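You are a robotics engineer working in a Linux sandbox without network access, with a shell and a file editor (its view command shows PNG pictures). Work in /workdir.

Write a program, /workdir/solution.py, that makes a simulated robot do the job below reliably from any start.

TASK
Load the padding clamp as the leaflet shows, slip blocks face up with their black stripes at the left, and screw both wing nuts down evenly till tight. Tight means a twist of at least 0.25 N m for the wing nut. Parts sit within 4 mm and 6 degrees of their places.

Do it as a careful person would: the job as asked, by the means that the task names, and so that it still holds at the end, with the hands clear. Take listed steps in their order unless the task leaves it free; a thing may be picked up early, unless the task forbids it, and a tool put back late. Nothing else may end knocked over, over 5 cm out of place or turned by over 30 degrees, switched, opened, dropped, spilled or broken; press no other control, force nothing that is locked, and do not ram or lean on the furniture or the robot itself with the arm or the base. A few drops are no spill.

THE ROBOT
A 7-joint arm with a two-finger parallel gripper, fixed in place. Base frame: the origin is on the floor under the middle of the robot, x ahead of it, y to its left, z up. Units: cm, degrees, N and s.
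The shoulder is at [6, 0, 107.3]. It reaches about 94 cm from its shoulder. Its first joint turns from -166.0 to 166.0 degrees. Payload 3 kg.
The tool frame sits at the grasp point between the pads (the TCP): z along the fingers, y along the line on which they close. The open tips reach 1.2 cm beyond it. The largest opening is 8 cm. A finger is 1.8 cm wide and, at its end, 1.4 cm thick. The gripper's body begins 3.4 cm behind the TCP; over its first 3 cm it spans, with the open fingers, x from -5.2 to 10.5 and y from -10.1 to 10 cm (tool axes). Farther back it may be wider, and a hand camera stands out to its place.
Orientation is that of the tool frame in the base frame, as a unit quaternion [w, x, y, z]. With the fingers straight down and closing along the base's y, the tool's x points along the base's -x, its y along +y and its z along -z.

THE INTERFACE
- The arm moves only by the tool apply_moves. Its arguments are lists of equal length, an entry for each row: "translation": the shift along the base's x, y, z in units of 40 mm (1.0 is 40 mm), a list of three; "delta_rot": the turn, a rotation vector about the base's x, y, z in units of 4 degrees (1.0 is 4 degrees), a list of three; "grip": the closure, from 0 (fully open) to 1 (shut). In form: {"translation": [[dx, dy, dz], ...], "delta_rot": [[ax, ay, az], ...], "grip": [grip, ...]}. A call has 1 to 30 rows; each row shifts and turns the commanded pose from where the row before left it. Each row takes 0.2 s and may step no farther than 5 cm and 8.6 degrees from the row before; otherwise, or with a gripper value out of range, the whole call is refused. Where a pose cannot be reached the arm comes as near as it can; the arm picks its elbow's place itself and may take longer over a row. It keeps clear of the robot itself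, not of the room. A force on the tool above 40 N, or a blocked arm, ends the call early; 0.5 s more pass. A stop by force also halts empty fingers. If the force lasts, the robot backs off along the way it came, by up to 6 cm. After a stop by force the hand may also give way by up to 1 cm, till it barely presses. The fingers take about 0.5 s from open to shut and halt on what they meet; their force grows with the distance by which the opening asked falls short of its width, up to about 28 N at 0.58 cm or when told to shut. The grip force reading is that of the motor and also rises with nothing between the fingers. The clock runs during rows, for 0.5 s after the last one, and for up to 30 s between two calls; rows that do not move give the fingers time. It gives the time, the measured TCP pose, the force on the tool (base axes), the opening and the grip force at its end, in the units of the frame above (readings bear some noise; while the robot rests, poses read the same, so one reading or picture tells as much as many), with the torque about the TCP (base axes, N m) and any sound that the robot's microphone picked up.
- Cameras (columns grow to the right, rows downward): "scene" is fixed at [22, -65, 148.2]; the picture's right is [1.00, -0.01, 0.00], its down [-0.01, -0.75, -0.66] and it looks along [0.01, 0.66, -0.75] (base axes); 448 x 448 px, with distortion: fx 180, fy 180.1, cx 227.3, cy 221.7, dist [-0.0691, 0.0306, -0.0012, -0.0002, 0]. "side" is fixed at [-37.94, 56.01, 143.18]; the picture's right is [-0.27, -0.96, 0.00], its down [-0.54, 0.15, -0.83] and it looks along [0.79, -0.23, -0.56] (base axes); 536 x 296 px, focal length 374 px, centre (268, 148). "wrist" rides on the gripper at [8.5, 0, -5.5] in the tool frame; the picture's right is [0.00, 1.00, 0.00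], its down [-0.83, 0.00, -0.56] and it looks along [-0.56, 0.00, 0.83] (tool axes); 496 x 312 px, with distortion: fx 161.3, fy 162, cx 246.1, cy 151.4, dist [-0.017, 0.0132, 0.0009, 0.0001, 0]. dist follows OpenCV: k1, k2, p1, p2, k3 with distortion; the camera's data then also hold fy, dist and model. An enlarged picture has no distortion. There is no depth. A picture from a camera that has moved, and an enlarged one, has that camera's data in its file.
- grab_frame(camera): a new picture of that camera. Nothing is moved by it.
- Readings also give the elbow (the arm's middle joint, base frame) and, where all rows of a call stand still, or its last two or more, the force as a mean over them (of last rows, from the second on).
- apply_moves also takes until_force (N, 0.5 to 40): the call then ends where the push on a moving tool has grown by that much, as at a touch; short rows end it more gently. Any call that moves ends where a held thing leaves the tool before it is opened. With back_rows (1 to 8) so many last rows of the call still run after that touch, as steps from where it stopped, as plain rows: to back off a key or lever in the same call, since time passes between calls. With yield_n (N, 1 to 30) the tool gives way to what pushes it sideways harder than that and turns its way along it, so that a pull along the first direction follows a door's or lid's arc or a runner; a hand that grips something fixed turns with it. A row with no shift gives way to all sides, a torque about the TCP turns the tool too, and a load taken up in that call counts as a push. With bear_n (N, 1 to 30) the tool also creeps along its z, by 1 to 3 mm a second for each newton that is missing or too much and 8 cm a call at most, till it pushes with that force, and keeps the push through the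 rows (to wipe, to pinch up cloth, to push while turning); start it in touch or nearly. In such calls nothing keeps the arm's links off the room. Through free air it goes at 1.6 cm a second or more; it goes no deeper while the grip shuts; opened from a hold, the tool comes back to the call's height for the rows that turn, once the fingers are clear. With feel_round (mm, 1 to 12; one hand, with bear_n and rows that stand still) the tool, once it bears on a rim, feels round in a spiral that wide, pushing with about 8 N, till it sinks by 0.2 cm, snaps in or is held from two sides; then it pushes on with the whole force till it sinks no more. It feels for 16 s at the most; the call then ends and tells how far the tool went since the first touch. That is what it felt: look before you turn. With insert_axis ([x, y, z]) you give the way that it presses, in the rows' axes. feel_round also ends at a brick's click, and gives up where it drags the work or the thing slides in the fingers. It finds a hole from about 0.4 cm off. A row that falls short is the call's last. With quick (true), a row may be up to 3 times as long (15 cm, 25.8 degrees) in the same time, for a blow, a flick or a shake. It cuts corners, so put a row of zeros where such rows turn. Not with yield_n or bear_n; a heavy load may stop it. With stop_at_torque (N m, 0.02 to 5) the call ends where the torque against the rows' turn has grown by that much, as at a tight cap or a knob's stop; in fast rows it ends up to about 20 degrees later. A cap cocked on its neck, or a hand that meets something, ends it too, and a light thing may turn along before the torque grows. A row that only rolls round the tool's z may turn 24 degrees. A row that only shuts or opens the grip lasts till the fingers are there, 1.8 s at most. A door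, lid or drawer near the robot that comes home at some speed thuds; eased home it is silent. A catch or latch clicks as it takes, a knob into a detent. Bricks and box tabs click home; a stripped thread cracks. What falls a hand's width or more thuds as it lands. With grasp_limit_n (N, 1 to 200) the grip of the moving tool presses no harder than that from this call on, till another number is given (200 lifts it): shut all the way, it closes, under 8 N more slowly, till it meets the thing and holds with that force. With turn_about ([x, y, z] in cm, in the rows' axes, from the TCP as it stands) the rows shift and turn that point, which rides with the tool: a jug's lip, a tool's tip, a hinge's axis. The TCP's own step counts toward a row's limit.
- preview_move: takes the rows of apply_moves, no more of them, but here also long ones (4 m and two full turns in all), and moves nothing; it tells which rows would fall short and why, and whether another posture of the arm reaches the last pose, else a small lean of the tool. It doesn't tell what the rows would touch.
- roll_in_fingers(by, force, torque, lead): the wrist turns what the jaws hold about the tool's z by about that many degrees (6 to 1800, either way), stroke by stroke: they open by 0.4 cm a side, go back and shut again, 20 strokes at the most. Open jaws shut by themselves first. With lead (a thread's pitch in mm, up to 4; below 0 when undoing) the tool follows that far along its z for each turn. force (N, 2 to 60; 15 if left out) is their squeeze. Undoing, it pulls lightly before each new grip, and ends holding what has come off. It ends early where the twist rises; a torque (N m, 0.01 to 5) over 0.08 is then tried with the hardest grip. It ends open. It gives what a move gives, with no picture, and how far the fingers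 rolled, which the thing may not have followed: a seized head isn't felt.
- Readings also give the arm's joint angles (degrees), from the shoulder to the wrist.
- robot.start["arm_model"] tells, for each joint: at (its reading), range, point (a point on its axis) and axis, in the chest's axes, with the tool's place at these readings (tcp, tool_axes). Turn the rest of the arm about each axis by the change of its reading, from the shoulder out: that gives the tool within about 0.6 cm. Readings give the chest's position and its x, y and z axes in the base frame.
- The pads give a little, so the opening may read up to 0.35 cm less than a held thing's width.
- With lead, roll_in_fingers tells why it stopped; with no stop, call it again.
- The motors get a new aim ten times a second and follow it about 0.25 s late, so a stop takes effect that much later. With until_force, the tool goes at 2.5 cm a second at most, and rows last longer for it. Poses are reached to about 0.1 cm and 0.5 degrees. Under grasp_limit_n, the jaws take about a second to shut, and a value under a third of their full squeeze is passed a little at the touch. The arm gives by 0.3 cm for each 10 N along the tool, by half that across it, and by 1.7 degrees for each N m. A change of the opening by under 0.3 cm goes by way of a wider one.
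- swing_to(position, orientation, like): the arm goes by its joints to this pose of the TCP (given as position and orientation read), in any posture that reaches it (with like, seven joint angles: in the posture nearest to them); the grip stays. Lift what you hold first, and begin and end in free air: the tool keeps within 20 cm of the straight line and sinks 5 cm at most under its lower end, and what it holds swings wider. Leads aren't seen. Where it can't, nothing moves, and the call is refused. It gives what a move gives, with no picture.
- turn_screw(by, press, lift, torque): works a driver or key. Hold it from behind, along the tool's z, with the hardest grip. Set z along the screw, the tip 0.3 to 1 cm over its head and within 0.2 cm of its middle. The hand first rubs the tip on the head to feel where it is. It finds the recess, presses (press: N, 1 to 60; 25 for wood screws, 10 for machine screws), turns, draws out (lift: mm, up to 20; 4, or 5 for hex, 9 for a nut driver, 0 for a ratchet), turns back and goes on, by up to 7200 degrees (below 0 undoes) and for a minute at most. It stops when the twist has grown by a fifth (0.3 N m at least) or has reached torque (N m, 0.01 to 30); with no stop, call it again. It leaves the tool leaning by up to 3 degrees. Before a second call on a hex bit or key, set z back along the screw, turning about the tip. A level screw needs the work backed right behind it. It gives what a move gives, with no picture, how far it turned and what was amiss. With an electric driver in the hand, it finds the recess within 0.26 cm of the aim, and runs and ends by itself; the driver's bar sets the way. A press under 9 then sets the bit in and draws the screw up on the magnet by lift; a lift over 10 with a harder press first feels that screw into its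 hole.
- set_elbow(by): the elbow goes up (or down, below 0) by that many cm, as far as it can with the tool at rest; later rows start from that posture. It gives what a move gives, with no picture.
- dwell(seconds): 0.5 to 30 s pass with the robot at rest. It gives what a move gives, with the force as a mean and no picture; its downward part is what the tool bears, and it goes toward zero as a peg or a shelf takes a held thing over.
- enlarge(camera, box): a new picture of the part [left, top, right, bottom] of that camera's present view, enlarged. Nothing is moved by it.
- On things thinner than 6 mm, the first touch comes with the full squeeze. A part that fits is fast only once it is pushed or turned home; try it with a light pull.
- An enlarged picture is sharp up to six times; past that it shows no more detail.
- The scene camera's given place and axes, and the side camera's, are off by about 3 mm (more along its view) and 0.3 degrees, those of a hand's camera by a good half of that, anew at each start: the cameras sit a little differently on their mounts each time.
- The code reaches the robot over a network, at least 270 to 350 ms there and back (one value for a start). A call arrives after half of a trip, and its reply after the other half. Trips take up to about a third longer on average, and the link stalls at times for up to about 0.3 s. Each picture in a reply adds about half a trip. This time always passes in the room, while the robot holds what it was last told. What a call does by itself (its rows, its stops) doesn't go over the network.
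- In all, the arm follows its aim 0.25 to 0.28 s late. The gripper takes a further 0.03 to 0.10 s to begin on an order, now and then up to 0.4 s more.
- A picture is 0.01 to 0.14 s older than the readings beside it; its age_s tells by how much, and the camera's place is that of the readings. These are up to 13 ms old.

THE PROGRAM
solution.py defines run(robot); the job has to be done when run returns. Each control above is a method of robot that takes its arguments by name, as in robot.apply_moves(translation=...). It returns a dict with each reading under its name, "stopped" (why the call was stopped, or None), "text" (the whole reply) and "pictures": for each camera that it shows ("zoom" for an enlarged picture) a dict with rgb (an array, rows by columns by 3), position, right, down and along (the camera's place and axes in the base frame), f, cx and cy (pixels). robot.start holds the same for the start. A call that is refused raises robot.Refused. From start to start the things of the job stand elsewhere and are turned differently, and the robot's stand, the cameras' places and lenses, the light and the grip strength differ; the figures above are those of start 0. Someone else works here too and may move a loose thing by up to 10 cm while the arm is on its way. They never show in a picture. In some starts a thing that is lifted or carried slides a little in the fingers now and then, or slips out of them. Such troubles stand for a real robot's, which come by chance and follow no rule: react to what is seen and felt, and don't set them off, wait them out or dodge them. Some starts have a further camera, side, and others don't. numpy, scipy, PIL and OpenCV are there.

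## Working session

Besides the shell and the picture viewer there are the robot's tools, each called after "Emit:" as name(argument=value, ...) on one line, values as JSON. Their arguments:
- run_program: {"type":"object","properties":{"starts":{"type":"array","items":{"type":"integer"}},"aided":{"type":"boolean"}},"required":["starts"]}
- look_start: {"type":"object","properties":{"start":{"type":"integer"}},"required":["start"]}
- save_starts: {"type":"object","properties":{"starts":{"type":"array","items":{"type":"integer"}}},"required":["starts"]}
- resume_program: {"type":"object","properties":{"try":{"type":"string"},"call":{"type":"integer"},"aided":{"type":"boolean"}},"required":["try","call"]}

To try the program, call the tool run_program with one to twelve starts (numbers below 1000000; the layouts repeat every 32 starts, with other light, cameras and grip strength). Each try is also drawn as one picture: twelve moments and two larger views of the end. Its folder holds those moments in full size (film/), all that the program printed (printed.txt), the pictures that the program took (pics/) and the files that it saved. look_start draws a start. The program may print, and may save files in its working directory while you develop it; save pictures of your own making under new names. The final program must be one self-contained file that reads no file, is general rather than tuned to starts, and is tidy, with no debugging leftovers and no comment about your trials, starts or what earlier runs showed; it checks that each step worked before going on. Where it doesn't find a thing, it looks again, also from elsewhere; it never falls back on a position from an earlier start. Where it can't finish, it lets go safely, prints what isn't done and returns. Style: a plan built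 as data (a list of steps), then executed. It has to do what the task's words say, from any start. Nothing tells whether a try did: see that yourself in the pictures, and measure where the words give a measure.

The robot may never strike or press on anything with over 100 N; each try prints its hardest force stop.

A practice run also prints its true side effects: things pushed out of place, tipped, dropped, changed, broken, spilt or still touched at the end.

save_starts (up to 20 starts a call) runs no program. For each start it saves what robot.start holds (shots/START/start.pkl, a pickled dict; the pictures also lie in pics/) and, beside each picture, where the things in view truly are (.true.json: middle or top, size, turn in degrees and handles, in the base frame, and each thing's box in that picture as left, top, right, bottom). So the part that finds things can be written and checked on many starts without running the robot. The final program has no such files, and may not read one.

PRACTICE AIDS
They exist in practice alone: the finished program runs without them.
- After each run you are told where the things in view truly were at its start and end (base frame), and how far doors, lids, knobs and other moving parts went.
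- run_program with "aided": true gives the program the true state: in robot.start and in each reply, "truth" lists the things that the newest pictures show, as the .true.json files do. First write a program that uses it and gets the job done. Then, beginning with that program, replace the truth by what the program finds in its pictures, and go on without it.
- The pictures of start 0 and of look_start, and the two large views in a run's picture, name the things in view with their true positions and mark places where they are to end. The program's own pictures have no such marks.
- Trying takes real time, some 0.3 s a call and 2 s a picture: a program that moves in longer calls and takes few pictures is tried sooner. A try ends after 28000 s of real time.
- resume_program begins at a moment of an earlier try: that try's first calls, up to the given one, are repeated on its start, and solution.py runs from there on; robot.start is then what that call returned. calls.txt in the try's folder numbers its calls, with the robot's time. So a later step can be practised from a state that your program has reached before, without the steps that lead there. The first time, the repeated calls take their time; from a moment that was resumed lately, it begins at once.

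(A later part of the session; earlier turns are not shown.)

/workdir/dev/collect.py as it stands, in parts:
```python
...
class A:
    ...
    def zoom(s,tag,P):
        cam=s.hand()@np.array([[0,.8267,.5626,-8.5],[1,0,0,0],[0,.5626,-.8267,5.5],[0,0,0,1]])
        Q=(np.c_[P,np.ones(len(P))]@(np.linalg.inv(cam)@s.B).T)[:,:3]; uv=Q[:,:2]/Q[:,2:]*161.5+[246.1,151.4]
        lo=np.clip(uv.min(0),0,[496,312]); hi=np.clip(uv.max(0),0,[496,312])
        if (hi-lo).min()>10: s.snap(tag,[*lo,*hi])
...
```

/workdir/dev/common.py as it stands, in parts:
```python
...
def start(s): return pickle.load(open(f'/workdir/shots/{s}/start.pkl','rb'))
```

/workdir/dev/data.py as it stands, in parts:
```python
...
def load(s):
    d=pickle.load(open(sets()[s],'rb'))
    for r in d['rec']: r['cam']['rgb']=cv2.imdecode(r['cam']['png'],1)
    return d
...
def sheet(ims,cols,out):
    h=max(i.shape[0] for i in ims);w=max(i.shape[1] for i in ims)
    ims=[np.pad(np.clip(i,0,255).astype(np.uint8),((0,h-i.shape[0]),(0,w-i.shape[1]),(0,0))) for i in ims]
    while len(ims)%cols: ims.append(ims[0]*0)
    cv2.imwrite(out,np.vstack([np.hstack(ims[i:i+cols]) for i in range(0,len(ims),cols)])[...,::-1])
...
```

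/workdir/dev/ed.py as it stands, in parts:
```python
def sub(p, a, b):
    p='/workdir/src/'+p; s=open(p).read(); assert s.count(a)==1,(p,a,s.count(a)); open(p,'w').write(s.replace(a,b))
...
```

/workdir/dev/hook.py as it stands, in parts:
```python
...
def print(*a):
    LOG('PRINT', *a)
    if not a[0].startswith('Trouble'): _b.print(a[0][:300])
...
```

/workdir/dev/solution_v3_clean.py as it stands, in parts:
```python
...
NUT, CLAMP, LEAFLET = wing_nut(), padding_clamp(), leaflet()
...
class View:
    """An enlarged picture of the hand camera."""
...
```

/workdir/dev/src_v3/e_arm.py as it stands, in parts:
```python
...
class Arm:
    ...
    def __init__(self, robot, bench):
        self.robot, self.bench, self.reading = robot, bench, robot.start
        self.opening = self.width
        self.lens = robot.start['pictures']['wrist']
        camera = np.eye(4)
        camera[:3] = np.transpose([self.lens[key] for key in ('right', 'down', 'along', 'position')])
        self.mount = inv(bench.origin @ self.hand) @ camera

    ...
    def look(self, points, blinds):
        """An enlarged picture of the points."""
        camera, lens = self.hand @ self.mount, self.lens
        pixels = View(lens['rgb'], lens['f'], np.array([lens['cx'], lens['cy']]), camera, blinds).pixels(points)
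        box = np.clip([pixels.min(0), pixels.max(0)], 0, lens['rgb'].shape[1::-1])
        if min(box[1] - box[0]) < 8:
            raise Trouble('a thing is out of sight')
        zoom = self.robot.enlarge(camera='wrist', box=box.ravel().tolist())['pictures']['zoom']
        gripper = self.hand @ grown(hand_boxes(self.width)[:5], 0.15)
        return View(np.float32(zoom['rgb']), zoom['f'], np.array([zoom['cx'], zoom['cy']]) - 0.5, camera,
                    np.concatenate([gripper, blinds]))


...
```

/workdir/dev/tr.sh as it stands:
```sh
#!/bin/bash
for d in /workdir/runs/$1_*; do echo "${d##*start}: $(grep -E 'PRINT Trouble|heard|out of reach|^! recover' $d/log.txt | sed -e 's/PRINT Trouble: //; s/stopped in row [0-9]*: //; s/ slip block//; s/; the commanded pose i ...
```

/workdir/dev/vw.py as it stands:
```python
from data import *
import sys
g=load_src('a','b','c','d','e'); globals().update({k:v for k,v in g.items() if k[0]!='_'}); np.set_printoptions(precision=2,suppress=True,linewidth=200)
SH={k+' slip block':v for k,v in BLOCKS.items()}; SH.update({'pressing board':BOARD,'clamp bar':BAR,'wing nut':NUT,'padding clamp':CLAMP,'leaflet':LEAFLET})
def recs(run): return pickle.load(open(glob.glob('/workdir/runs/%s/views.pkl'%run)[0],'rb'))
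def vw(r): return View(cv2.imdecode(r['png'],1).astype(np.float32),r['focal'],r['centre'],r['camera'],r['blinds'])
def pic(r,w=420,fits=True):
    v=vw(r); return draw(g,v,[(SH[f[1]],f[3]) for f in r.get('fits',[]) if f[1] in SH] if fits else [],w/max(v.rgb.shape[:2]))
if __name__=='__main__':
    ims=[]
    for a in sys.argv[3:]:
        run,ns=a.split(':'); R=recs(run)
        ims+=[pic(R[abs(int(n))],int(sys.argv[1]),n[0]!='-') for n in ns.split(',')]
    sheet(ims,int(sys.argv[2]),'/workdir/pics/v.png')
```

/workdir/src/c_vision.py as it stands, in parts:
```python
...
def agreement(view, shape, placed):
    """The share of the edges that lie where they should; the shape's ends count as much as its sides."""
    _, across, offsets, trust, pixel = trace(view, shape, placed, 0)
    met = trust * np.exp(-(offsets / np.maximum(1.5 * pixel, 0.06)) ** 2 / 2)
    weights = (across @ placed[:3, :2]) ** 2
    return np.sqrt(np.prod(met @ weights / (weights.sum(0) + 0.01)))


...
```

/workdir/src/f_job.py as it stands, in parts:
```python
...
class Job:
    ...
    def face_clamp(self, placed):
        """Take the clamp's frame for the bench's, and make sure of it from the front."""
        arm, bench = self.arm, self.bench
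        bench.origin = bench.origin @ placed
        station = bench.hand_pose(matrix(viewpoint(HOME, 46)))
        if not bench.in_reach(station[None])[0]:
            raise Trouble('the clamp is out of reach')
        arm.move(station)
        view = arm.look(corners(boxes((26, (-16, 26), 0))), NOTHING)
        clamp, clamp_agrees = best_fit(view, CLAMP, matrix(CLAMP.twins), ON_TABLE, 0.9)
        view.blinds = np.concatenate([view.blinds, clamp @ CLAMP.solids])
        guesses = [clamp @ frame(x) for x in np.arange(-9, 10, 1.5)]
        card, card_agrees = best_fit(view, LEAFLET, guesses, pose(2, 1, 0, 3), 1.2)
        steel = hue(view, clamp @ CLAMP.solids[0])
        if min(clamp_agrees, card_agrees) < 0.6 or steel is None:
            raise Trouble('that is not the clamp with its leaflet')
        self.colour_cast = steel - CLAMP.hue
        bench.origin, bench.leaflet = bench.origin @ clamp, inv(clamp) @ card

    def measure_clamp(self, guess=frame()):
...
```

Emit:
run_program(starts=[70273,224,249,356,325,350,204,259,237,245])

```text
start 70273: the program ran to its end; ended at 1148 s after 493 calls; force stops 0; side effects: none; picture: runs/068_start70273/film.png
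truly, at the start (base frame, cm): yellow slip block middle [28.4, 60.6, 76.8], turned -35.0 degrees; pink slip block middle [24.4, 50.7, 76.8], turned -33.0 degrees; white slip block middle [63.2, 14.3, 76.8], turned -65.0 degrees; green slip block middle [65.6, 25.4, 76.8], turned 138.0 degrees; plywood pressing board middle [80.3, 30.5, 76.8], turned -17.0 degrees; brown clamp bar middle [43.4, 30.9, 76.7], turned 145.0 degrees; wing nut middle [32.4, 68.1, 77.0], turned 46.0 degrees; wing nut middle [32.0, 75.9, 77.0], turned 60.0 degrees
truly, at the end (base frame, cm): yellow slip block middle [47.5, 44.9, 78.3], turned -45.0 degrees; pink slip block middle [47.5, 44.8, 79.9], turned -45.0 degrees; white slip block middle [47.6, 44.8, 81.5], turned -45.0 degrees; green slip block middle [47.5, 44.9, 83.1], turned -45.0 degrees; plywood pressing board middle [47.5, 44.8, 84.7], turned -45.0 degrees; brown clamp bar middle [47.5, 44.8, 86.2], turned 135.0 degrees; wing nut middle [54.4, 37.7, 88.0], turned -96.0 degrees; wing nut middle [40.6, 51.6, 88.0], turned -88.0 degrees; padding clamp middle [47.5, 44.7, 81.9], turned -45.0 degrees; leaflet middle [59.4, 56.6, 89.3], turned -45.0 degrees; red wrapped booklet pack middle [70.3, 70.8, 98.1], turned 135.0 degrees; red wrapped booklet pack middle [70.4, 71.0, 94.7], turned 135.0 degrees
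The clamp is loaded and both wing nuts are tight.

start 224: the program ran to its end; ended at 1110 s after 488 calls; force stops 0; side effects: none; picture: runs/068_start224/film.png
truly, at the start (base frame, cm): yellow slip block middle [31.4, 52.1, 76.8], turned -50.0 degrees; pink slip block middle [21.8, 50.1, 76.8], turned -47.0 degrees; white slip block middle [63.9, 9.0, 76.8], turned 132.0 degrees; green slip block middle [66.6, 19.8, 76.8], turned -34.0 degrees; plywood pressing board middle [77.2, 23.0, 76.8], turned -52.0 degrees; brown clamp bar middle [37.4, 33.1, 76.7], turned -40.0 degrees; wing nut middle [35.6, 62.6, 77.0], turned 99.0 degrees; wing nut middle [24.3, 70.2, 77.0], turned 168.0 degrees; padding clamp middle [47.5, 37.6, 81.9], turned -45.0 degrees
truly, at the end (base frame, cm): yellow slip block middle [47.5, 37.7, 78.3], turned -45.0 degrees; pink slip block middle [47.6, 37.6, 79.9], turned -45.0 degrees; white slip block middle [47.5, 37.7, 81.5], turned -45.0 degrees; green slip block middle [47.5, 37.6, 83.1], turned -45.0 degrees; plywood pressing board middle [47.4, 37.6, 84.7], turned -45.0 degrees; brown clamp bar middle [47.4, 37.6, 86.2], turned -45.0 degrees; wing nut middle [40.6, 44.6, 88.0], turned 159.0 degrees; wing nut middle [54.4, 30.6, 88.0], turned -122.0 degrees; leaflet middle [59.4, 49.5, 89.3], turned -45.0 degrees; padding clamp middle [47.5, 37.6, 81.9], turned -45.0 degrees; red wrapped booklet pack middle [70.3, 63.8, 98.1], turned 135.0 degrees; red wrapped booklet pack middle [70.4, 63.9, 94.7], turned 135.0 degrees
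The clamp is loaded and both wing nuts are tight.

start 249: the program ran to its end; ended at 1066 s after 447 calls; force stops 0; side effects: none; picture: runs/068_start249/film.png
truly, at the start (base frame, cm): yellow slip block middle [17.5, 68.0, 76.8], turned -43.0 degrees; pink slip block middle [10.2, 63.3, 76.8], turned -50.0 degrees; white slip block middle [44.7, 26.1, 76.8], turned -44.0 degrees; green slip block middle [54.2, 28.0, 76.8], turned -36.0 degrees; plywood pressing board middle [65.5, 34.0, 76.8], turned -53.0 degrees; brown clamp bar middle [31.0, 41.8, 76.7], turned -45.0 degrees; wing nut middle [21.8, 76.5, 77.0], turned -134.0 degrees; wing nut middle [27.8, 80.2, 77.0], turned -96.0 degrees; padding clamp middle [36.9, 48.2, 81.9], turned -45.0 degrees; leaflet middle [47.3, 60.9, 89.3], turned -46.0 degrees; red wrapped booklet pack middle [59.7, 74.4, 98.1], turned 135.0 degrees; red wrapped booklet pack middle [59.8, 74.5, 94.7], turned 135.0 degrees; red wrapped booklet pack middle [59.5, 74.5, 91.3], turned 133.0 degrees; red wrapped booklet pack middle [59.4, 74.7, 87.9], turned 135.0 degrees
truly, at the end (base frame, cm): yellow slip block middle [36.9, 48.4, 78.3], turned -45.0 degrees; pink slip block middle [36.8, 48.3, 79.9], turned -45.0 degrees; white slip block middle [37.1, 48.2, 81.5], turned -45.0 degrees; green slip block middle [36.8, 48.3, 83.1], turned -45.0 degrees; plywood pressing board middle [37.1, 48.2, 84.7], turned -45.0 degrees; brown clamp bar middle [36.8, 48.2, 86.2], turned -45.0 degrees; wing nut middle [43.8, 41.3, 88.0], turned 175.0 degrees; wing nut middle [30.0, 55.2, 88.0], turned -69.0 degrees; leaflet middle [47.3, 60.9, 89.3], turned -46.0 degrees; padding clamp middle [36.9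, 48.2, 81.9], turned -45.0 degrees; red wrapped booklet pack middle [59.7, 74.4, 98.1], turned 135.0 degrees; red wrapped booklet pack middle [59.8, 74.5, 94.7], turned 135.0 degrees
The clamp is loaded and both wing nuts are tight.

start 356: the program ran to its end; ended at 1143 s after 496 calls; force stops 0; side effects: none; picture: runs/068_start356/film.png
truly, at the start (base frame, cm): yellow slip block middle [29.9, 48.6, 76.8], turned -38.0 degrees; pink slip block middle [23.8, 38.8, 76.8], turned -76.0 degrees; white slip block middle [58.3, 3.7, 76.8], turned -42.0 degrees; green slip block middle [66.4, 10.3, 76.8], turned -25.0 degrees; plywood pressing board middle [79.4, 14.4, 76.8], turned 128.0 degrees; brown clamp bar middle [40.5, 23.4, 76.7], turned -54.0 degrees; wing nut middle [36.8, 59.5, 77.0], turned 160.0 degrees; wing nut middle [16.3, 55.1, 77.0], turned -78.0 degrees
truly, at the end (base frame, cm): yellow slip block middle [47.5, 30.7, 78.3], turned -45.0 degrees; pink slip block middle [47.7, 30.5, 79.9], turned -45.0 degrees; white slip block middle [47.5, 30.6, 81.5], turned -45.0 degrees; green slip block middle [47.6, 30.6, 83.1], turned -45.0 degrees; plywood pressing board middle [47.6, 30.6, 84.7], turned 135.0 degrees; brown clamp bar middle [47.6, 30.6, 86.2], turned -45.0 degrees; wing nut middle [40.6, 37.5, 88.0], turned -90.0 degrees; wing nut middle [54.4, 23.6, 88.0], turned -109.0 degrees; padding clamp middle [47.5, 30.5, 81.9], turned -45.0 degrees; leaflet middle [59.4, 42.5, 89.3], turned -45.0 degrees; red wrapped booklet pack middle [70.3, 56.7, 98.1], turned 135.0 degrees; red wrapped booklet pack middle [70.4, 56.9, 94.7], turned 135.0 degrees
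The clamp is loaded and both wing nuts are tight.

start 325: the program ran to its end; ended at 1098 s after 469 calls; force stops 0; side effects: none; picture: runs/068_start325/film.png
truly, at the start (base frame, cm): yellow slip block middle [35.4, 56.9, 76.8], turned -47.0 degrees; pink slip block middle [24.4, 55.0, 76.8], turned 118.0 degrees; white slip block middle [63.1, 17.0, 76.8], turned -52.0 degrees; green slip block middle [70.9, 21.3, 76.8], turned -50.0 degrees; plywood pressing board middle [81.5, 24.5, 76.8], turned 140.0 degrees; brown clamp bar middle [47.0, 31.7, 76.7], turned -49.0 degrees; wing nut middle [37.0, 66.2, 77.0], turned -34.0 degrees; wing nut middle [32.4, 76.2, 77.0], turned 75.0 degrees
truly, at the end (base frame, cm): yellow slip block middle [51.1, 41.2, 78.3], turned -45.0 degrees; pink slip block middle [51.0, 41.0, 79.9], turned -45.0 degrees; white slip block middle [51.0, 41.2, 81.5], turned -45.0 degrees; green slip block middle [51.1, 41.2, 83.1], turned -45.0 degrees; plywood pressing board middle [50.9, 41.2, 84.7], turned 135.0 degrees; brown clamp bar middle [51.1, 41.1, 86.2], turned -45.0 degrees; wing nut middle [57.9, 34.2, 88.0], turned 82.0 degrees; wing nut middle [44.1, 48.1, 88.0], turned -85.0 degrees; padding clamp middle [51.0, 41.1, 81.9], turned -45.0 degrees; leaflet middle [63.0, 53.1, 89.3], turned -45.0 degrees; red wrapped booklet pack middle [73.9, 67.3, 98.1], turned 135.0 degrees; red wrapped booklet pack middle [73.9, 67.5, 94.7], turned 135.0 degrees
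The clamp is loaded and both wing nuts are tight.

start 350: the program ran to its end; ended at 1112 s after 467 calls; force stops 0; side effects: none; picture: runs/068_start350/film.png
truly, at the start (base frame, cm): yellow slip block middle [28.1, 56.0, 76.8], turned -38.0 degrees; pink slip block middle [24.4, 44.5, 76.8], turned -39.0 degrees; white slip block middle [61.7, 11.2, 76.8], turned -39.0 degrees; green slip block middle [65.7, 20.9, 76.8], turned -40.0 degrees; plywood pressing board middle [77.4, 25.7, 76.8], turned 95.0 degrees; brown clamp bar middle [42.2, 25.4, 76.7], turned -33.0 degrees; wing nut middle [41.8, 67.4, 77.0], turned 132.0 degrees; wing nut middle [34.7, 67.2, 77.0], turned 69.0 degrees
truly, at the end (base frame, cm): yellow slip block middle [47.5, 37.6, 78.3], turned -45.0 degrees; pink slip block middle [47.5, 37.6, 79.9], turned -45.0 degrees; white slip block middle [47.3, 37.6, 81.5], turned -45.0 degrees; green slip block middle [47.6, 37.7, 83.1], turned -45.0 degrees; plywood pressing board middle [47.3, 37.6, 84.7], turned 135.0 degrees; brown clamp bar middle [47.5, 37.5, 86.2], turned -45.0 degrees; wing nut middle [40.6, 44.5, 88.0], turned -83.0 degrees; wing nut middle [54.4, 30.7, 88.0], turned 158.0 degrees; padding clamp middle [47.5, 37.6, 81.9], turned -45.0 degrees; leaflet middle [59.4, 49.5, 89.3], turned -45.0 degrees; red wrapped booklet pack middle [70.3, 63.8, 98.1], turned 135.0 degrees; red wrapped booklet pack middle [70.4, 63.9, 94.7], turned 135.0 degrees
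The clamp is loaded and both wing nuts are tight.

start 204: the program ran to its end; ended at 1211 s after 504 calls; force stops 0; side effects: none; picture: runs/068_start204/film.png
truly, at the start (base frame, cm): yellow slip block middle [29.1, 62.0, 76.8], turned -34.0 degrees; pink slip block middle [24.0, 52.8, 76.8], turned -38.0 degrees; white slip block middle [60.0, 17.9, 76.8], turned -44.0 degrees; green slip block middle [62.8, 29.3, 76.8], turned 134.0 degrees; plywood pressing board middle [80.8, 22.8, 76.8], turned -122.0 degrees; brown clamp bar middle [39.8, 37.7, 76.7], turned -38.0 degrees; wing nut middle [33.4, 70.9, 77.0], turned 80.0 degrees; wing nut middle [25.6, 78.1, 77.0], turned 130.0 degrees; padding clamp middle [47.5, 44.7, 81.9], turned -45.0 degrees; leaflet middle [59.4, 56.6, 89.3], turned -45.0 degrees
truly, at the end (base frame, cm): yellow slip block middle [47.4, 44.8, 78.3], turned -45.0 degrees; pink slip block middle [47.5, 44.8, 79.9], turned -45.0 degrees; white slip block middle [47.5, 44.7, 81.5], turned -45.0 degrees; green slip block middle [47.4, 44.8, 83.1], turned -46.0 degrees; plywood pressing board middle [47.3, 44.8, 84.7], turned -45.0 degrees; brown clamp bar middle [47.4, 44.8, 86.2], turned -45.0 degrees; wing nut middle [40.6, 51.7, 88.0], turned 163.0 degrees; wing nut middle [54.4, 37.8, 88.0], turned 67.0 degrees; padding clamp middle [47.5, 44.7, 81.9], turned -45.0 degrees; leaflet middle [59.4, 56.6, 89.3], turned -45.0 degrees; red wrapped booklet pack middle [70.3, 70.8, 98.1], turned 135.0 degrees; red wrapped booklet pack middle [70.4, 71.0, 94.7], turned 135.0 degrees
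The clamp is loaded and both wing nuts are tight.

start 259: the program ran to its end; ended at 1090 s after 470 calls; force stops 0; side effects: none; picture: runs/068_start259/film.png
truly, at the start (base frame, cm): yellow slip block middle [18.2, 59.2, 76.8], turned -46.0 degrees; pink slip block middle [6.3, 56.1, 76.8], turned -79.0 degrees; white slip block middle [41.8, 19.0, 76.8], turned 122.0 degrees; green slip block middle [47.1, 27.8, 76.8], turned 134.0 degrees; plywood pressing board middle [65.9, 27.2, 76.8], turned -165.0 degrees; brown clamp bar middle [22.6, 39.4, 76.7], turned -36.0 degrees; wing nut middle [26.4, 73.0, 77.0], turned 59.0 degrees; wing nut middle [21.0, 76.0, 77.0], turned 51.0 degrees; padding clamp middle [33.4, 44.7, 81.9], turned -45.0 degrees
truly, at the end (base frame, cm): yellow slip block middle [33.4, 44.9, 78.3], turned -45.0 degrees; pink slip block middle [33.4, 44.9, 79.9], turned -45.0 degrees; white slip block middle [33.4, 44.6, 81.5], turned -45.0 degrees; green slip block middle [33.4, 44.6, 83.1], turned -45.0 degrees; plywood pressing board middle [33.4, 44.7, 84.7], turned 134.0 degrees; brown clamp bar middle [33.4, 44.5, 86.2], turned -45.0 degrees; wing nut middle [26.4, 51.6, 88.0], turned 178.0 degrees; wing nut middle [40.3, 37.7, 88.0], turned -82.0 degrees; padding clamp middle [33.4, 44.7, 81.9], turned -45.0 degrees; leaflet middle [45.3, 56.6, 89.3], turned -45.0 degrees; red wrapped booklet pack middle [56.2, 70.8, 98.1], turned 135.0 degrees; red wrapped booklet pack middle [56.2, 71.0, 94.7], turned 135.0 degrees
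The clamp is loaded and both wing nuts are tight.

start 237: the program ran to its end; ended at 1006 s after 421 calls; force stops 0; side effects: none; picture: runs/068_start237/film.png
truly, at the start (base frame, cm): yellow slip block middle [25.6, 57.4, 76.8], turned -57.0 degrees; pink slip block middle [9.1, 59.1, 76.8], turned 137.0 degrees; white slip block middle [52.9, 18.3, 76.8], turned -36.0 degrees; green slip block middle [63.0, 23.2, 76.8], turned -45.0 degrees; plywood pressing board middle [78.3, 28.2, 76.8], turned -38.0 degrees; brown clamp bar middle [36.1, 32.5, 76.7], turned -44.0 degrees; wing nut middle [32.9, 71.6, 77.0], turned -127.0 degrees; wing nut middle [12.6, 69.7, 77.0], turned 149.0 degrees; padding clamp middle [44.0, 41.2, 81.9], turned -45.0 degrees; leaflet middle [55.9, 53.1, 89.3], turned -45.0 degrees
truly, at the end (base frame, cm): yellow slip block middle [44.1, 41.2, 78.3], turned -45.0 degrees; pink slip block middle [44.0, 41.2, 79.9], turned -45.0 degrees; white slip block middle [43.9, 41.2, 81.5], turned -45.0 degrees; green slip block middle [43.9, 41.2, 83.1], turned -45.0 degrees; plywood pressing board middle [43.9, 41.3, 84.7], turned -45.0 degrees; brown clamp bar middle [43.9, 41.1, 86.2], turned -45.0 degrees; wing nut middle [37.1, 48.1, 87.9], turned -16.0 degrees; wing nut middle [50.9, 34.2, 88.0], turned 79.0 degrees; padding clamp middle [44.0, 41.2, 81.9], turned -45.0 degrees; leaflet middle [55.9, 53.1, 89.3], turned -45.0 degrees; red wrapped booklet pack middle [66.8, 67.3, 98.1], turned 135.0 degrees; red wrapped booklet pack middle [66.8, 67.5, 94.7], turned 135.0 degrees
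The clamp is loaded and both wing nuts are tight.

start 245: the program ran to its end; ended at 1032 s after 443 calls; force stops 0; side effects: none; picture: runs/068_start245/film.png
truly, at the start (base frame, cm): yellow slip block middle [15.1, 63.9, 76.8], turned 140.0 degrees; pink slip block middle [13.0, 49.7, 76.8], turned -47.0 degrees; white slip block middle [48.5, 13.1, 76.8], turned -48.0 degrees; green slip block middle [57.5, 21.4, 76.8], turned -57.0 degrees; plywood pressing board middle [62.0, 8.1, 76.8], turned -128.0 degrees; brown clamp bar middle [33.4, 31.5, 76.7], turned -40.0 degrees; wing nut middle [28.8, 53.1, 77.0], turned -46.0 degrees; wing nut middle [27.2, 60.5, 77.0], turned 31.0 degrees; padding clamp middle [40.4, 37.6, 81.9], turned -45.0 degrees; leaflet middle [52.4, 49.5, 89.3], turned -45.0 degrees
truly, at the end (base frame, cm): yellow slip block middle [40.5, 37.7, 78.3], turned -46.0 degrees; pink slip block middle [40.4, 37.7, 79.9], turned -45.0 degrees; white slip block middle [40.5, 37.7, 81.5], turned -45.0 degrees; green slip block middle [40.6, 37.6, 83.1], turned -45.0 degrees; plywood pressing board middle [40.4, 37.6, 84.7], turned -45.0 degrees; brown clamp bar middle [40.4, 37.6, 86.2], turned -45.0 degrees; wing nut middle [47.4, 30.6, 88.0], turned 83.0 degrees; wing nut middle [33.5, 44.5, 88.0], turned 93.0 degrees; padding clamp middle [40.5, 37.6, 81.9], turned -45.0 degrees; leaflet middle [52.4, 49.5, 89.3], turned -45.0 degrees; red wrapped booklet pack middle [63.3, 63.8, 98.1], turned 135.0 degrees; red wrapped booklet pack middle [63.3, 63.9, 94.7], turned 135.0 degrees
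The clamp is loaded and both wing nuts are tight.
```

```bash
cd /workdir; dev/tr.sh 068; python - <<'EOF'
import glob,re,collections
for d in sorted(glob.glob('/workdir/runs/068_*')):
    q=collections.defaultdict(list); tq=[]
    for l in open(d+'/log.txt'):
        m=re.match(r'\s+fit (\S+) v(\d+) (.*?) q ([\d.]+)',l)
        if m and any(k in m[1] for k in ('gauge','check_clamp','face_clamp','spot')): q[m[1].split('/')[1]].append(float(m[4]))
        if m and m[1]=='confirm/fit_slab': q['confirm'].append(float(m[4]))
        m=re.match(r'pull_up.*\(([\d.]+), True\)',l)
        if m: tq.append(float(m[1]))
    print(d.split('start')[1],{k:sorted(v)[:2] for k,v in q.items()},tq)
EOF
```

```text
204:  1 the held thing left the tool now the measured one;
224: 
237: 
245: 
249: 
259:  1 the fingers met something above the white;
325: 
350:  1 the held thing left the tool now the measured one;
356:  1 the held thing left the tool now the measured one;
70273:  1 the held thing left the tool now the measured one;
204 {'spot_clamp': [0.81], 'face_clamp': [0.78, 0.9], 'confirm': [0.03, 0.78], 'gauge_hold': [0.71, 0.73], 'check_clamp': [0.6, 0.69]} [0.79, 1.04, 0.9, 1.27]
224 {'spot_clamp': [0.92], 'face_clamp': [0.9, 0.95], 'confirm': [0.89, 0.89], 'gauge_hold': [0.87, 0.91], 'check_clamp': [0.83, 0.88]} [1.32, 1.72, 1.42, 1.39]
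237 {'spot_clamp': [0.89], 'face_clamp': [0.71, 0.93], 'confirm': [0.8, 0.82], 'gauge_hold': [0.86, 0.87], 'check_clamp': [0.71, 0.79]} [0.72, 1.62, 0.95, 1.23]
245 {'spot_clamp': [0.94], 'face_clamp': [0.79, 0.92], 'confirm': [0.11, 0.9], 'gauge_hold': [0.9, 0.91], 'check_clamp': [0.81, 0.84]} [0.77, 1.13, 0.78, 1.11]
249 {'spot_clamp': [0.82], 'face_clamp': [0.83, 0.96], 'confirm': [0.39, 0.89], 'gauge_hold': [0.88, 0.89], 'check_clamp': [0.8, 0.81]} [0.75, 0.98, 0.72, 1.14]
259 {'spot_clamp': [0.88], 'face_clamp': [0.78, 0.89], 'confirm': [0.83, 0.83], 'gauge_hold': [0.78, 0.83], 'check_clamp': [0.83, 0.83]} [0.75, 1.46, 0.7, 1.16]
325 {'spot_clamp': [0.95], 'face_clamp': [0.89, 0.9], 'confirm': [0.83, 0.86], 'gauge_hold': [0.79, 0.9], 'check_clamp': [0.86, 0.87]} [1.12, 1.36, 0.87, 1.3]
350 {'spot_clamp': [0.9], 'face_clamp': [0.78, 0.83], 'confirm': [0.09, 0.39], 'gauge_hold': [0.59, 0.77], 'check_clamp': [0.73, 0.83]} [0.87, 1.28, 0.99, 1.36]
356 {'spot_clamp': [0.93], 'face_clamp': [0.91, 0.93], 'confirm': [0.79, 0.83], 'gauge_hold': [0.85, 0.86], 'check_clamp': [0.8, 0.85]} [0.91, 1.09, 0.99, 0.89]
70273 {'spot_clamp': [0.89], 'face_clamp': [0.79, 0.93], 'confirm': [0.26, 0.74], 'gauge_hold': [0.77, 0.89], 'check_clamp': [0.81, 0.87]} [0.99, 1.4, 1.3, 1.28]
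```

View /workdir/runs/068_start70273/film.png

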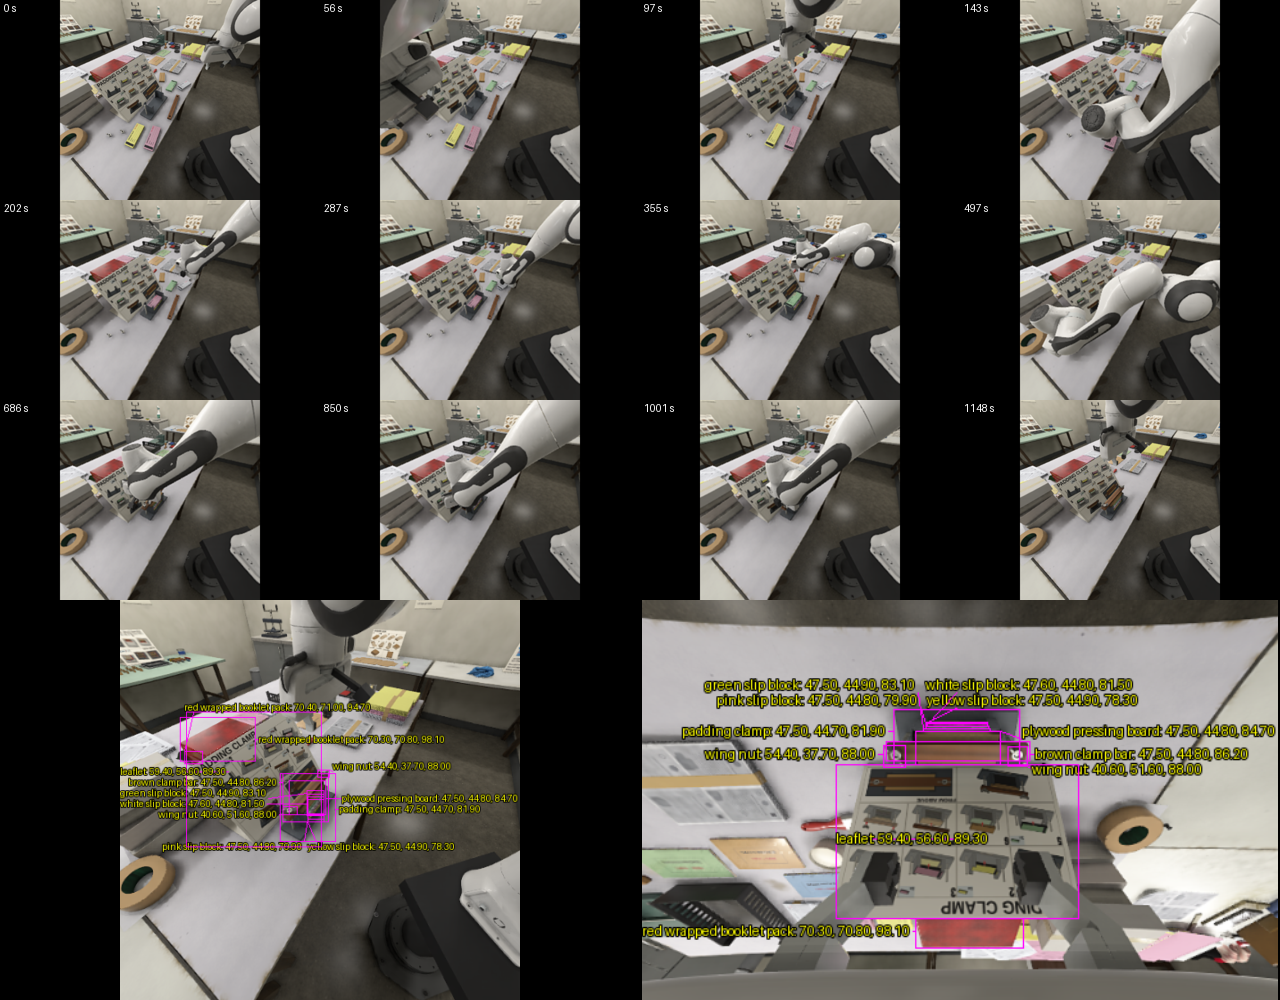

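```bash
cd /workdir/dev && cat > t41.py <<'EOF'
from vw import *
ims=[]
for run in ('068_start204','068_start350','068_start237'):
    R=recs(run)
    for n,r in enumerate(R):
        for who,name,gs,placed,q in r.get('fits',[]):
            if who[-1] in('gauge_hold','check_clamp') and q<.74:
                v=vw(r); print(run,n,who,name,round(q,2),[round(agreement(replace(v,rgb=v.rgb*k),SH[name],placed),2) for k in (1,1.3,2,3)],np.percentile(v.rgb.mean(2),[50,90,99]))
                ims.append(pic(r,480))
sheet(ims,4,'/workdir/pics/v.png')
EOF
python t41.py
```

```text
068_start204 44 ['insert', 'check_clamp'] padding clamp 0.69 [np.float64(0.69), np.float64(0.8), np.float64(0.89), np.float64(0.91)] [ 89.33 141.67 150.33]
068_start204 53 ['insert', 'check_clamp'] padding clamp 0.71 [np.float64(0.71), np.float64(0.78), np.float64(0.86), np.float64(0.88)] [ 70.67 121.33 136.67]
068_start204 54 ['insert', 'gauge_hold'] pressing board 0.71 [np.float64(0.71), np.float64(0.77), np.float64(0.81), np.float64(0.84)] [ 79.67 133.33 148.33]
068_start204 56 ['insert', 'gauge_hold'] pressing board 0.73 [np.float64(0.73), np.float64(0.79), np.float64(0.82), np.float64(0.84)] [ 80.67 135.67 148.33]
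068_start204 66 ['start_nut', 'check_clamp'] padding clamp 0.6 [np.float64(0.4), np.float64(0.47), np.float64(0.52), np.float64(0.57)] [ 64.67 132.   145.33]
068_start350 56 ['insert', 'gauge_hold'] clamp bar 0.59 [np.float64(0.59), np.float64(0.65), np.float64(0.75), np.float64(0.84)] [ 92.33 150.33 180.33]
068_start350 60 ['start_nut', 'check_clamp'] padding clamp 0.73 [np.float64(0.49), np.float64(0.54), np.float64(0.61), np.float64(0.66)] [ 77.67 155.   168.67]
068_start237 44 ['start_nut', 'check_clamp'] padding clamp 0.71 [np.float64(0.47), np.float64(0.51), np.float64(0.56), np.float64(0.61)] [ 76.67 153.   165.  ]
```

View /workdir/pics/v.png

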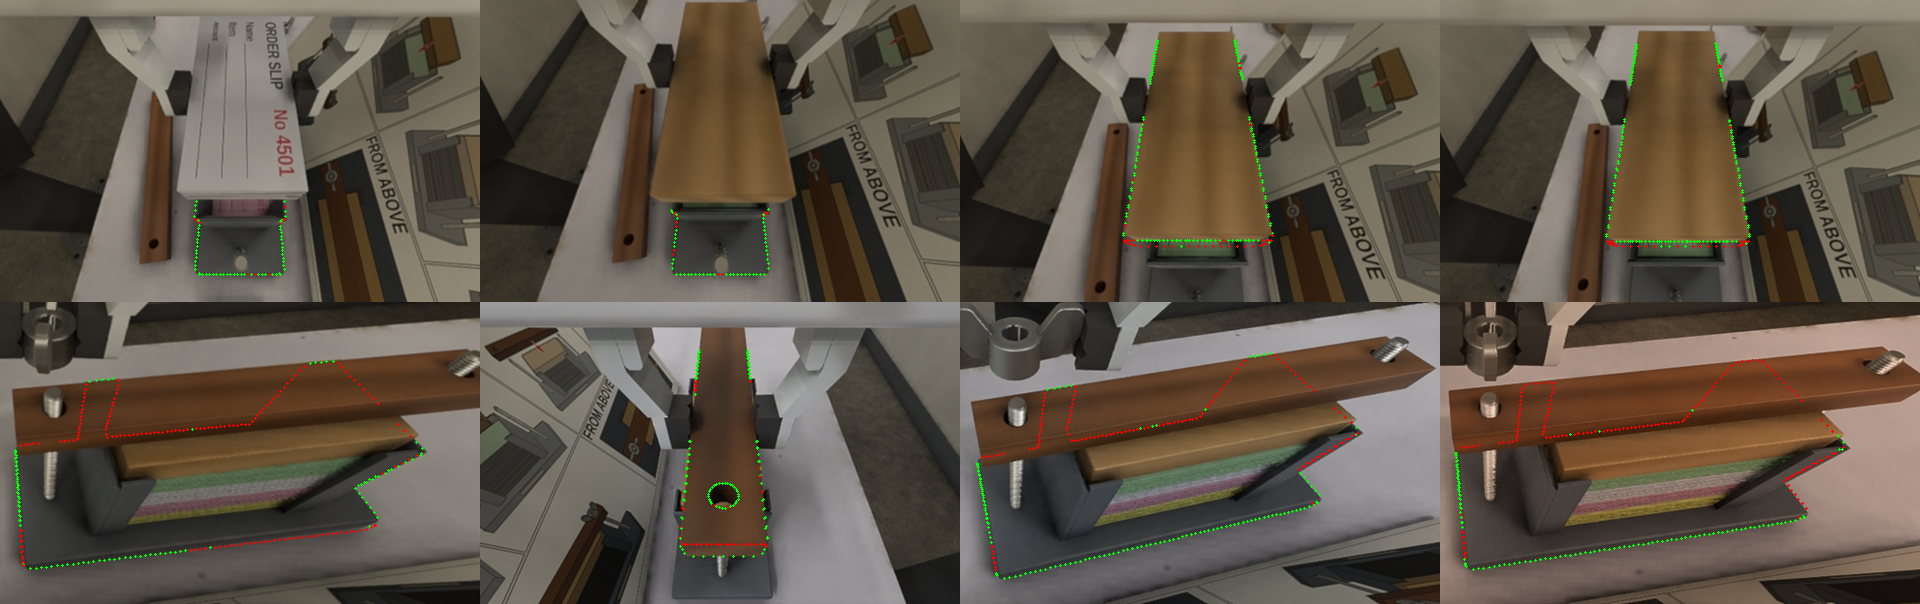

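```bash
cd /workdir/dev && cat > t42.py <<'EOF'
from vw import *
out=[]
for d in sorted(glob.glob('/workdir/runs/04[0-6]*/views.pkl'))+sorted(glob.glob('/workdir/runs/068*/views.pkl')):
    for r in pickle.load(open(d,'rb'))[:6]:
        if any('face_clamp' in f[0] for f in r.get('fits',[])): out.append((int(np.percentile(vw(r).rgb,85)),d.split('start')[1].split('/')[0]))
print(sorted(out))
EOF
python t42.py
cat > e.py <<'EOF'
from ed import *
sub('e_arm.py',"        self.lens = robot.start['pictures']['wrist']\n","        self.lens, self.gain = robot.start['pictures']['wrist'], 1.0\n")
sub('e_arm.py',"View(np.float32(zoom['rgb']), zoom['f']","View(np.float32(self.gain * zoom['rgb']), zoom['f']")
sub('f_job.py',"        self.colour_cast = steel - CLAMP.hue\n","        self.colour_cast = steel - CLAMP.hue\n        arm.gain *= max(1.0, 200 / np.percentile(view.rgb, 85))\n")
sub('f_job.py','''"""Take the clamp's frame for the bench's, and make sure of it from the front."""''','''"""Take the clamp's frame for the bench's, make sure of it from the front, and gauge the light."""''')
EOF
python e.py; cd ..; dev/build.sh; md5sum solution.py; awk 'length>120' solution.py; python -m pyflakes solution.py 2>&1 | head; grep -n "truth\|pickle\|open(" solution.py; diff dev/solution_v3_clean.py solution.py | head -120
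```

```text
[(150, '204'), (160, '350'), (163, '90'), (164, '91'), (166, '88'), (167, '84'), (171, '111'), (173, '67'), (173, '81'), (179, '122'), (183, '89'), (183, '93'), (184, '83'), (186, '237'), (187, '87'), (194, '86'), (194, '94'), (197, '82'), (204, '259'), (205, '95'), (208, '80'), (210, '245'), (211, '356'), (211, '92'), (214, '71'), (217, '70'), (223, '106'), (224, '224'), (224, '325'), (224, '85'), (227, '249'), (232, '107'), (241, '79'), (255, '70273')]
005446c6d54e2d5f38140b22b68288d2  solution.py
python3.13: No module named pyflakes
166a167,170
>     @property
>     def hue(self):
>         return tones(self.paint[1][1])[1:]
> 
221c225
<                  LAYER, [(rectangle(13.5, 6, 0), TABLE_COLOUR), (rectangle(12, 4.5, 0), (62, 68, 76))],
---
>                  LAYER, [(rectangle(13.5, 6, 0), TABLE_COLOUR), (rectangle(12, 4.5, 0), (65, 68, 72))],
460,464c464,472
< def hue(view, points):
<     points = points[view.sees(points)]
<     if not len(points):
<         raise Trouble('a thing is out of sight')
<     return np.median(tones(view.colours(points[None]))[0, :, 1:], axis=0)
---
> def hue(view, box):
>     """The hue of a box's top; None if that is not well in sight, or is overexposed."""
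>     points = moved(box, list(product(np.linspace(-0.9, 0.9, 21), np.linspace(-0.5, 0.5, 7), [1])))
>     sight, seen = view.eye - points.mean(0), view.sees(points)
>     pixels_across = 2 * norm(box[:3, 1]) * view.focal * dot(unit(box[:3, 2]), sight) / dot(sight, sight)
>     if pixels_across < 3 or seen.mean() < 0.1:
>         return None
>     colour = np.median(view.colours(points[None, seen])[0], axis=0)
>     return tones(colour)[1:] if colour.max() < 252 else None
467,469c475,481
< def spread(box):
<     """Points over the top of a box."""
<     return moved(box, list(product(np.linspace(-0.9, 0.9, 15), np.linspace(-0.8, 0.8, 7), [1])))
---
> def has_hue(view, box, expected, in_doubt):
>     """Whether the box's top or, failing that, one of its sides shows the hue."""
>     sides = [(box @ frame(yaw=yaw, roll=90), 0.44) for yaw in range(0, 360, 90)]
>     for face, tolerance in [(box, 0.28), *sides]:
>         if (seen := hue(view, face)) is not None:
>             return norm(seen - expected) < tolerance
>     return in_doubt
809c821
<         self.lens = robot.start['pictures']['wrist']
---
>         self.lens, self.gain = robot.start['pictures']['wrist'], 1.0
895c907
<         return View(np.float32(zoom['rgb']), zoom['f'], np.array([zoom['cx'], zoom['cy']]) - 0.5, camera,
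---
>         return View(np.float32(self.gain * zoom['rgb']), zoom['f'], np.array([zoom['cx'], zoom['cy']]) - 0.5, camera,
933c945
<         self.table_hue = None
---
>         self.colour_cast = None
987c999
<         """Take the clamp's frame for the bench's, and make sure of it from the front."""
---
>         """Take the clamp's frame for the bench's, make sure of it from the front, and gauge the light."""
999c1011,1012
<         if min(clamp_agrees, card_agrees) < 0.6:
---
>         steel = hue(view, clamp @ CLAMP.solids[0])
>         if min(clamp_agrees, card_agrees) < 0.6 or steel is None:
1001c1014,1015
<         self.table_hue = hue(view, spread(boxes((25, (-15, 5), 0))[0]))
---
>         self.colour_cast = steel - CLAMP.hue
>         arm.gain *= max(1.0, 200 / np.percentile(view.rgb, 85))
1037c1051
<     def fit_slab(self, view, shape, guess, freedom, reach):
---
>     def fit_slab(self, view, shape, guess, freedom, reach, in_doubt=True):
1040,1043c1054,1055
<         expected = self.table_hue + (tones(shape.paint[1][1]) - tones(TABLE_COLOUR))[1:]
<         with suppress(Trouble):
<             if agrees >= 0.55 and norm(hue(view, spread(placed @ shape.solids[0])) - expected) < 0.28:
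<                 return placed
---
>         if agrees >= 0.55 and has_hue(view, placed @ shape.solids[0], shape.hue + self.colour_cast, in_doubt):
>             return placed
1052c1064
<             part.place = self.fit_slab(view, part.shape, guess, freedom, 0.6)
---
>             part.place = self.fit_slab(view, part.shape, guess, freedom, 0.6, in_doubt=part.place is not None)
```

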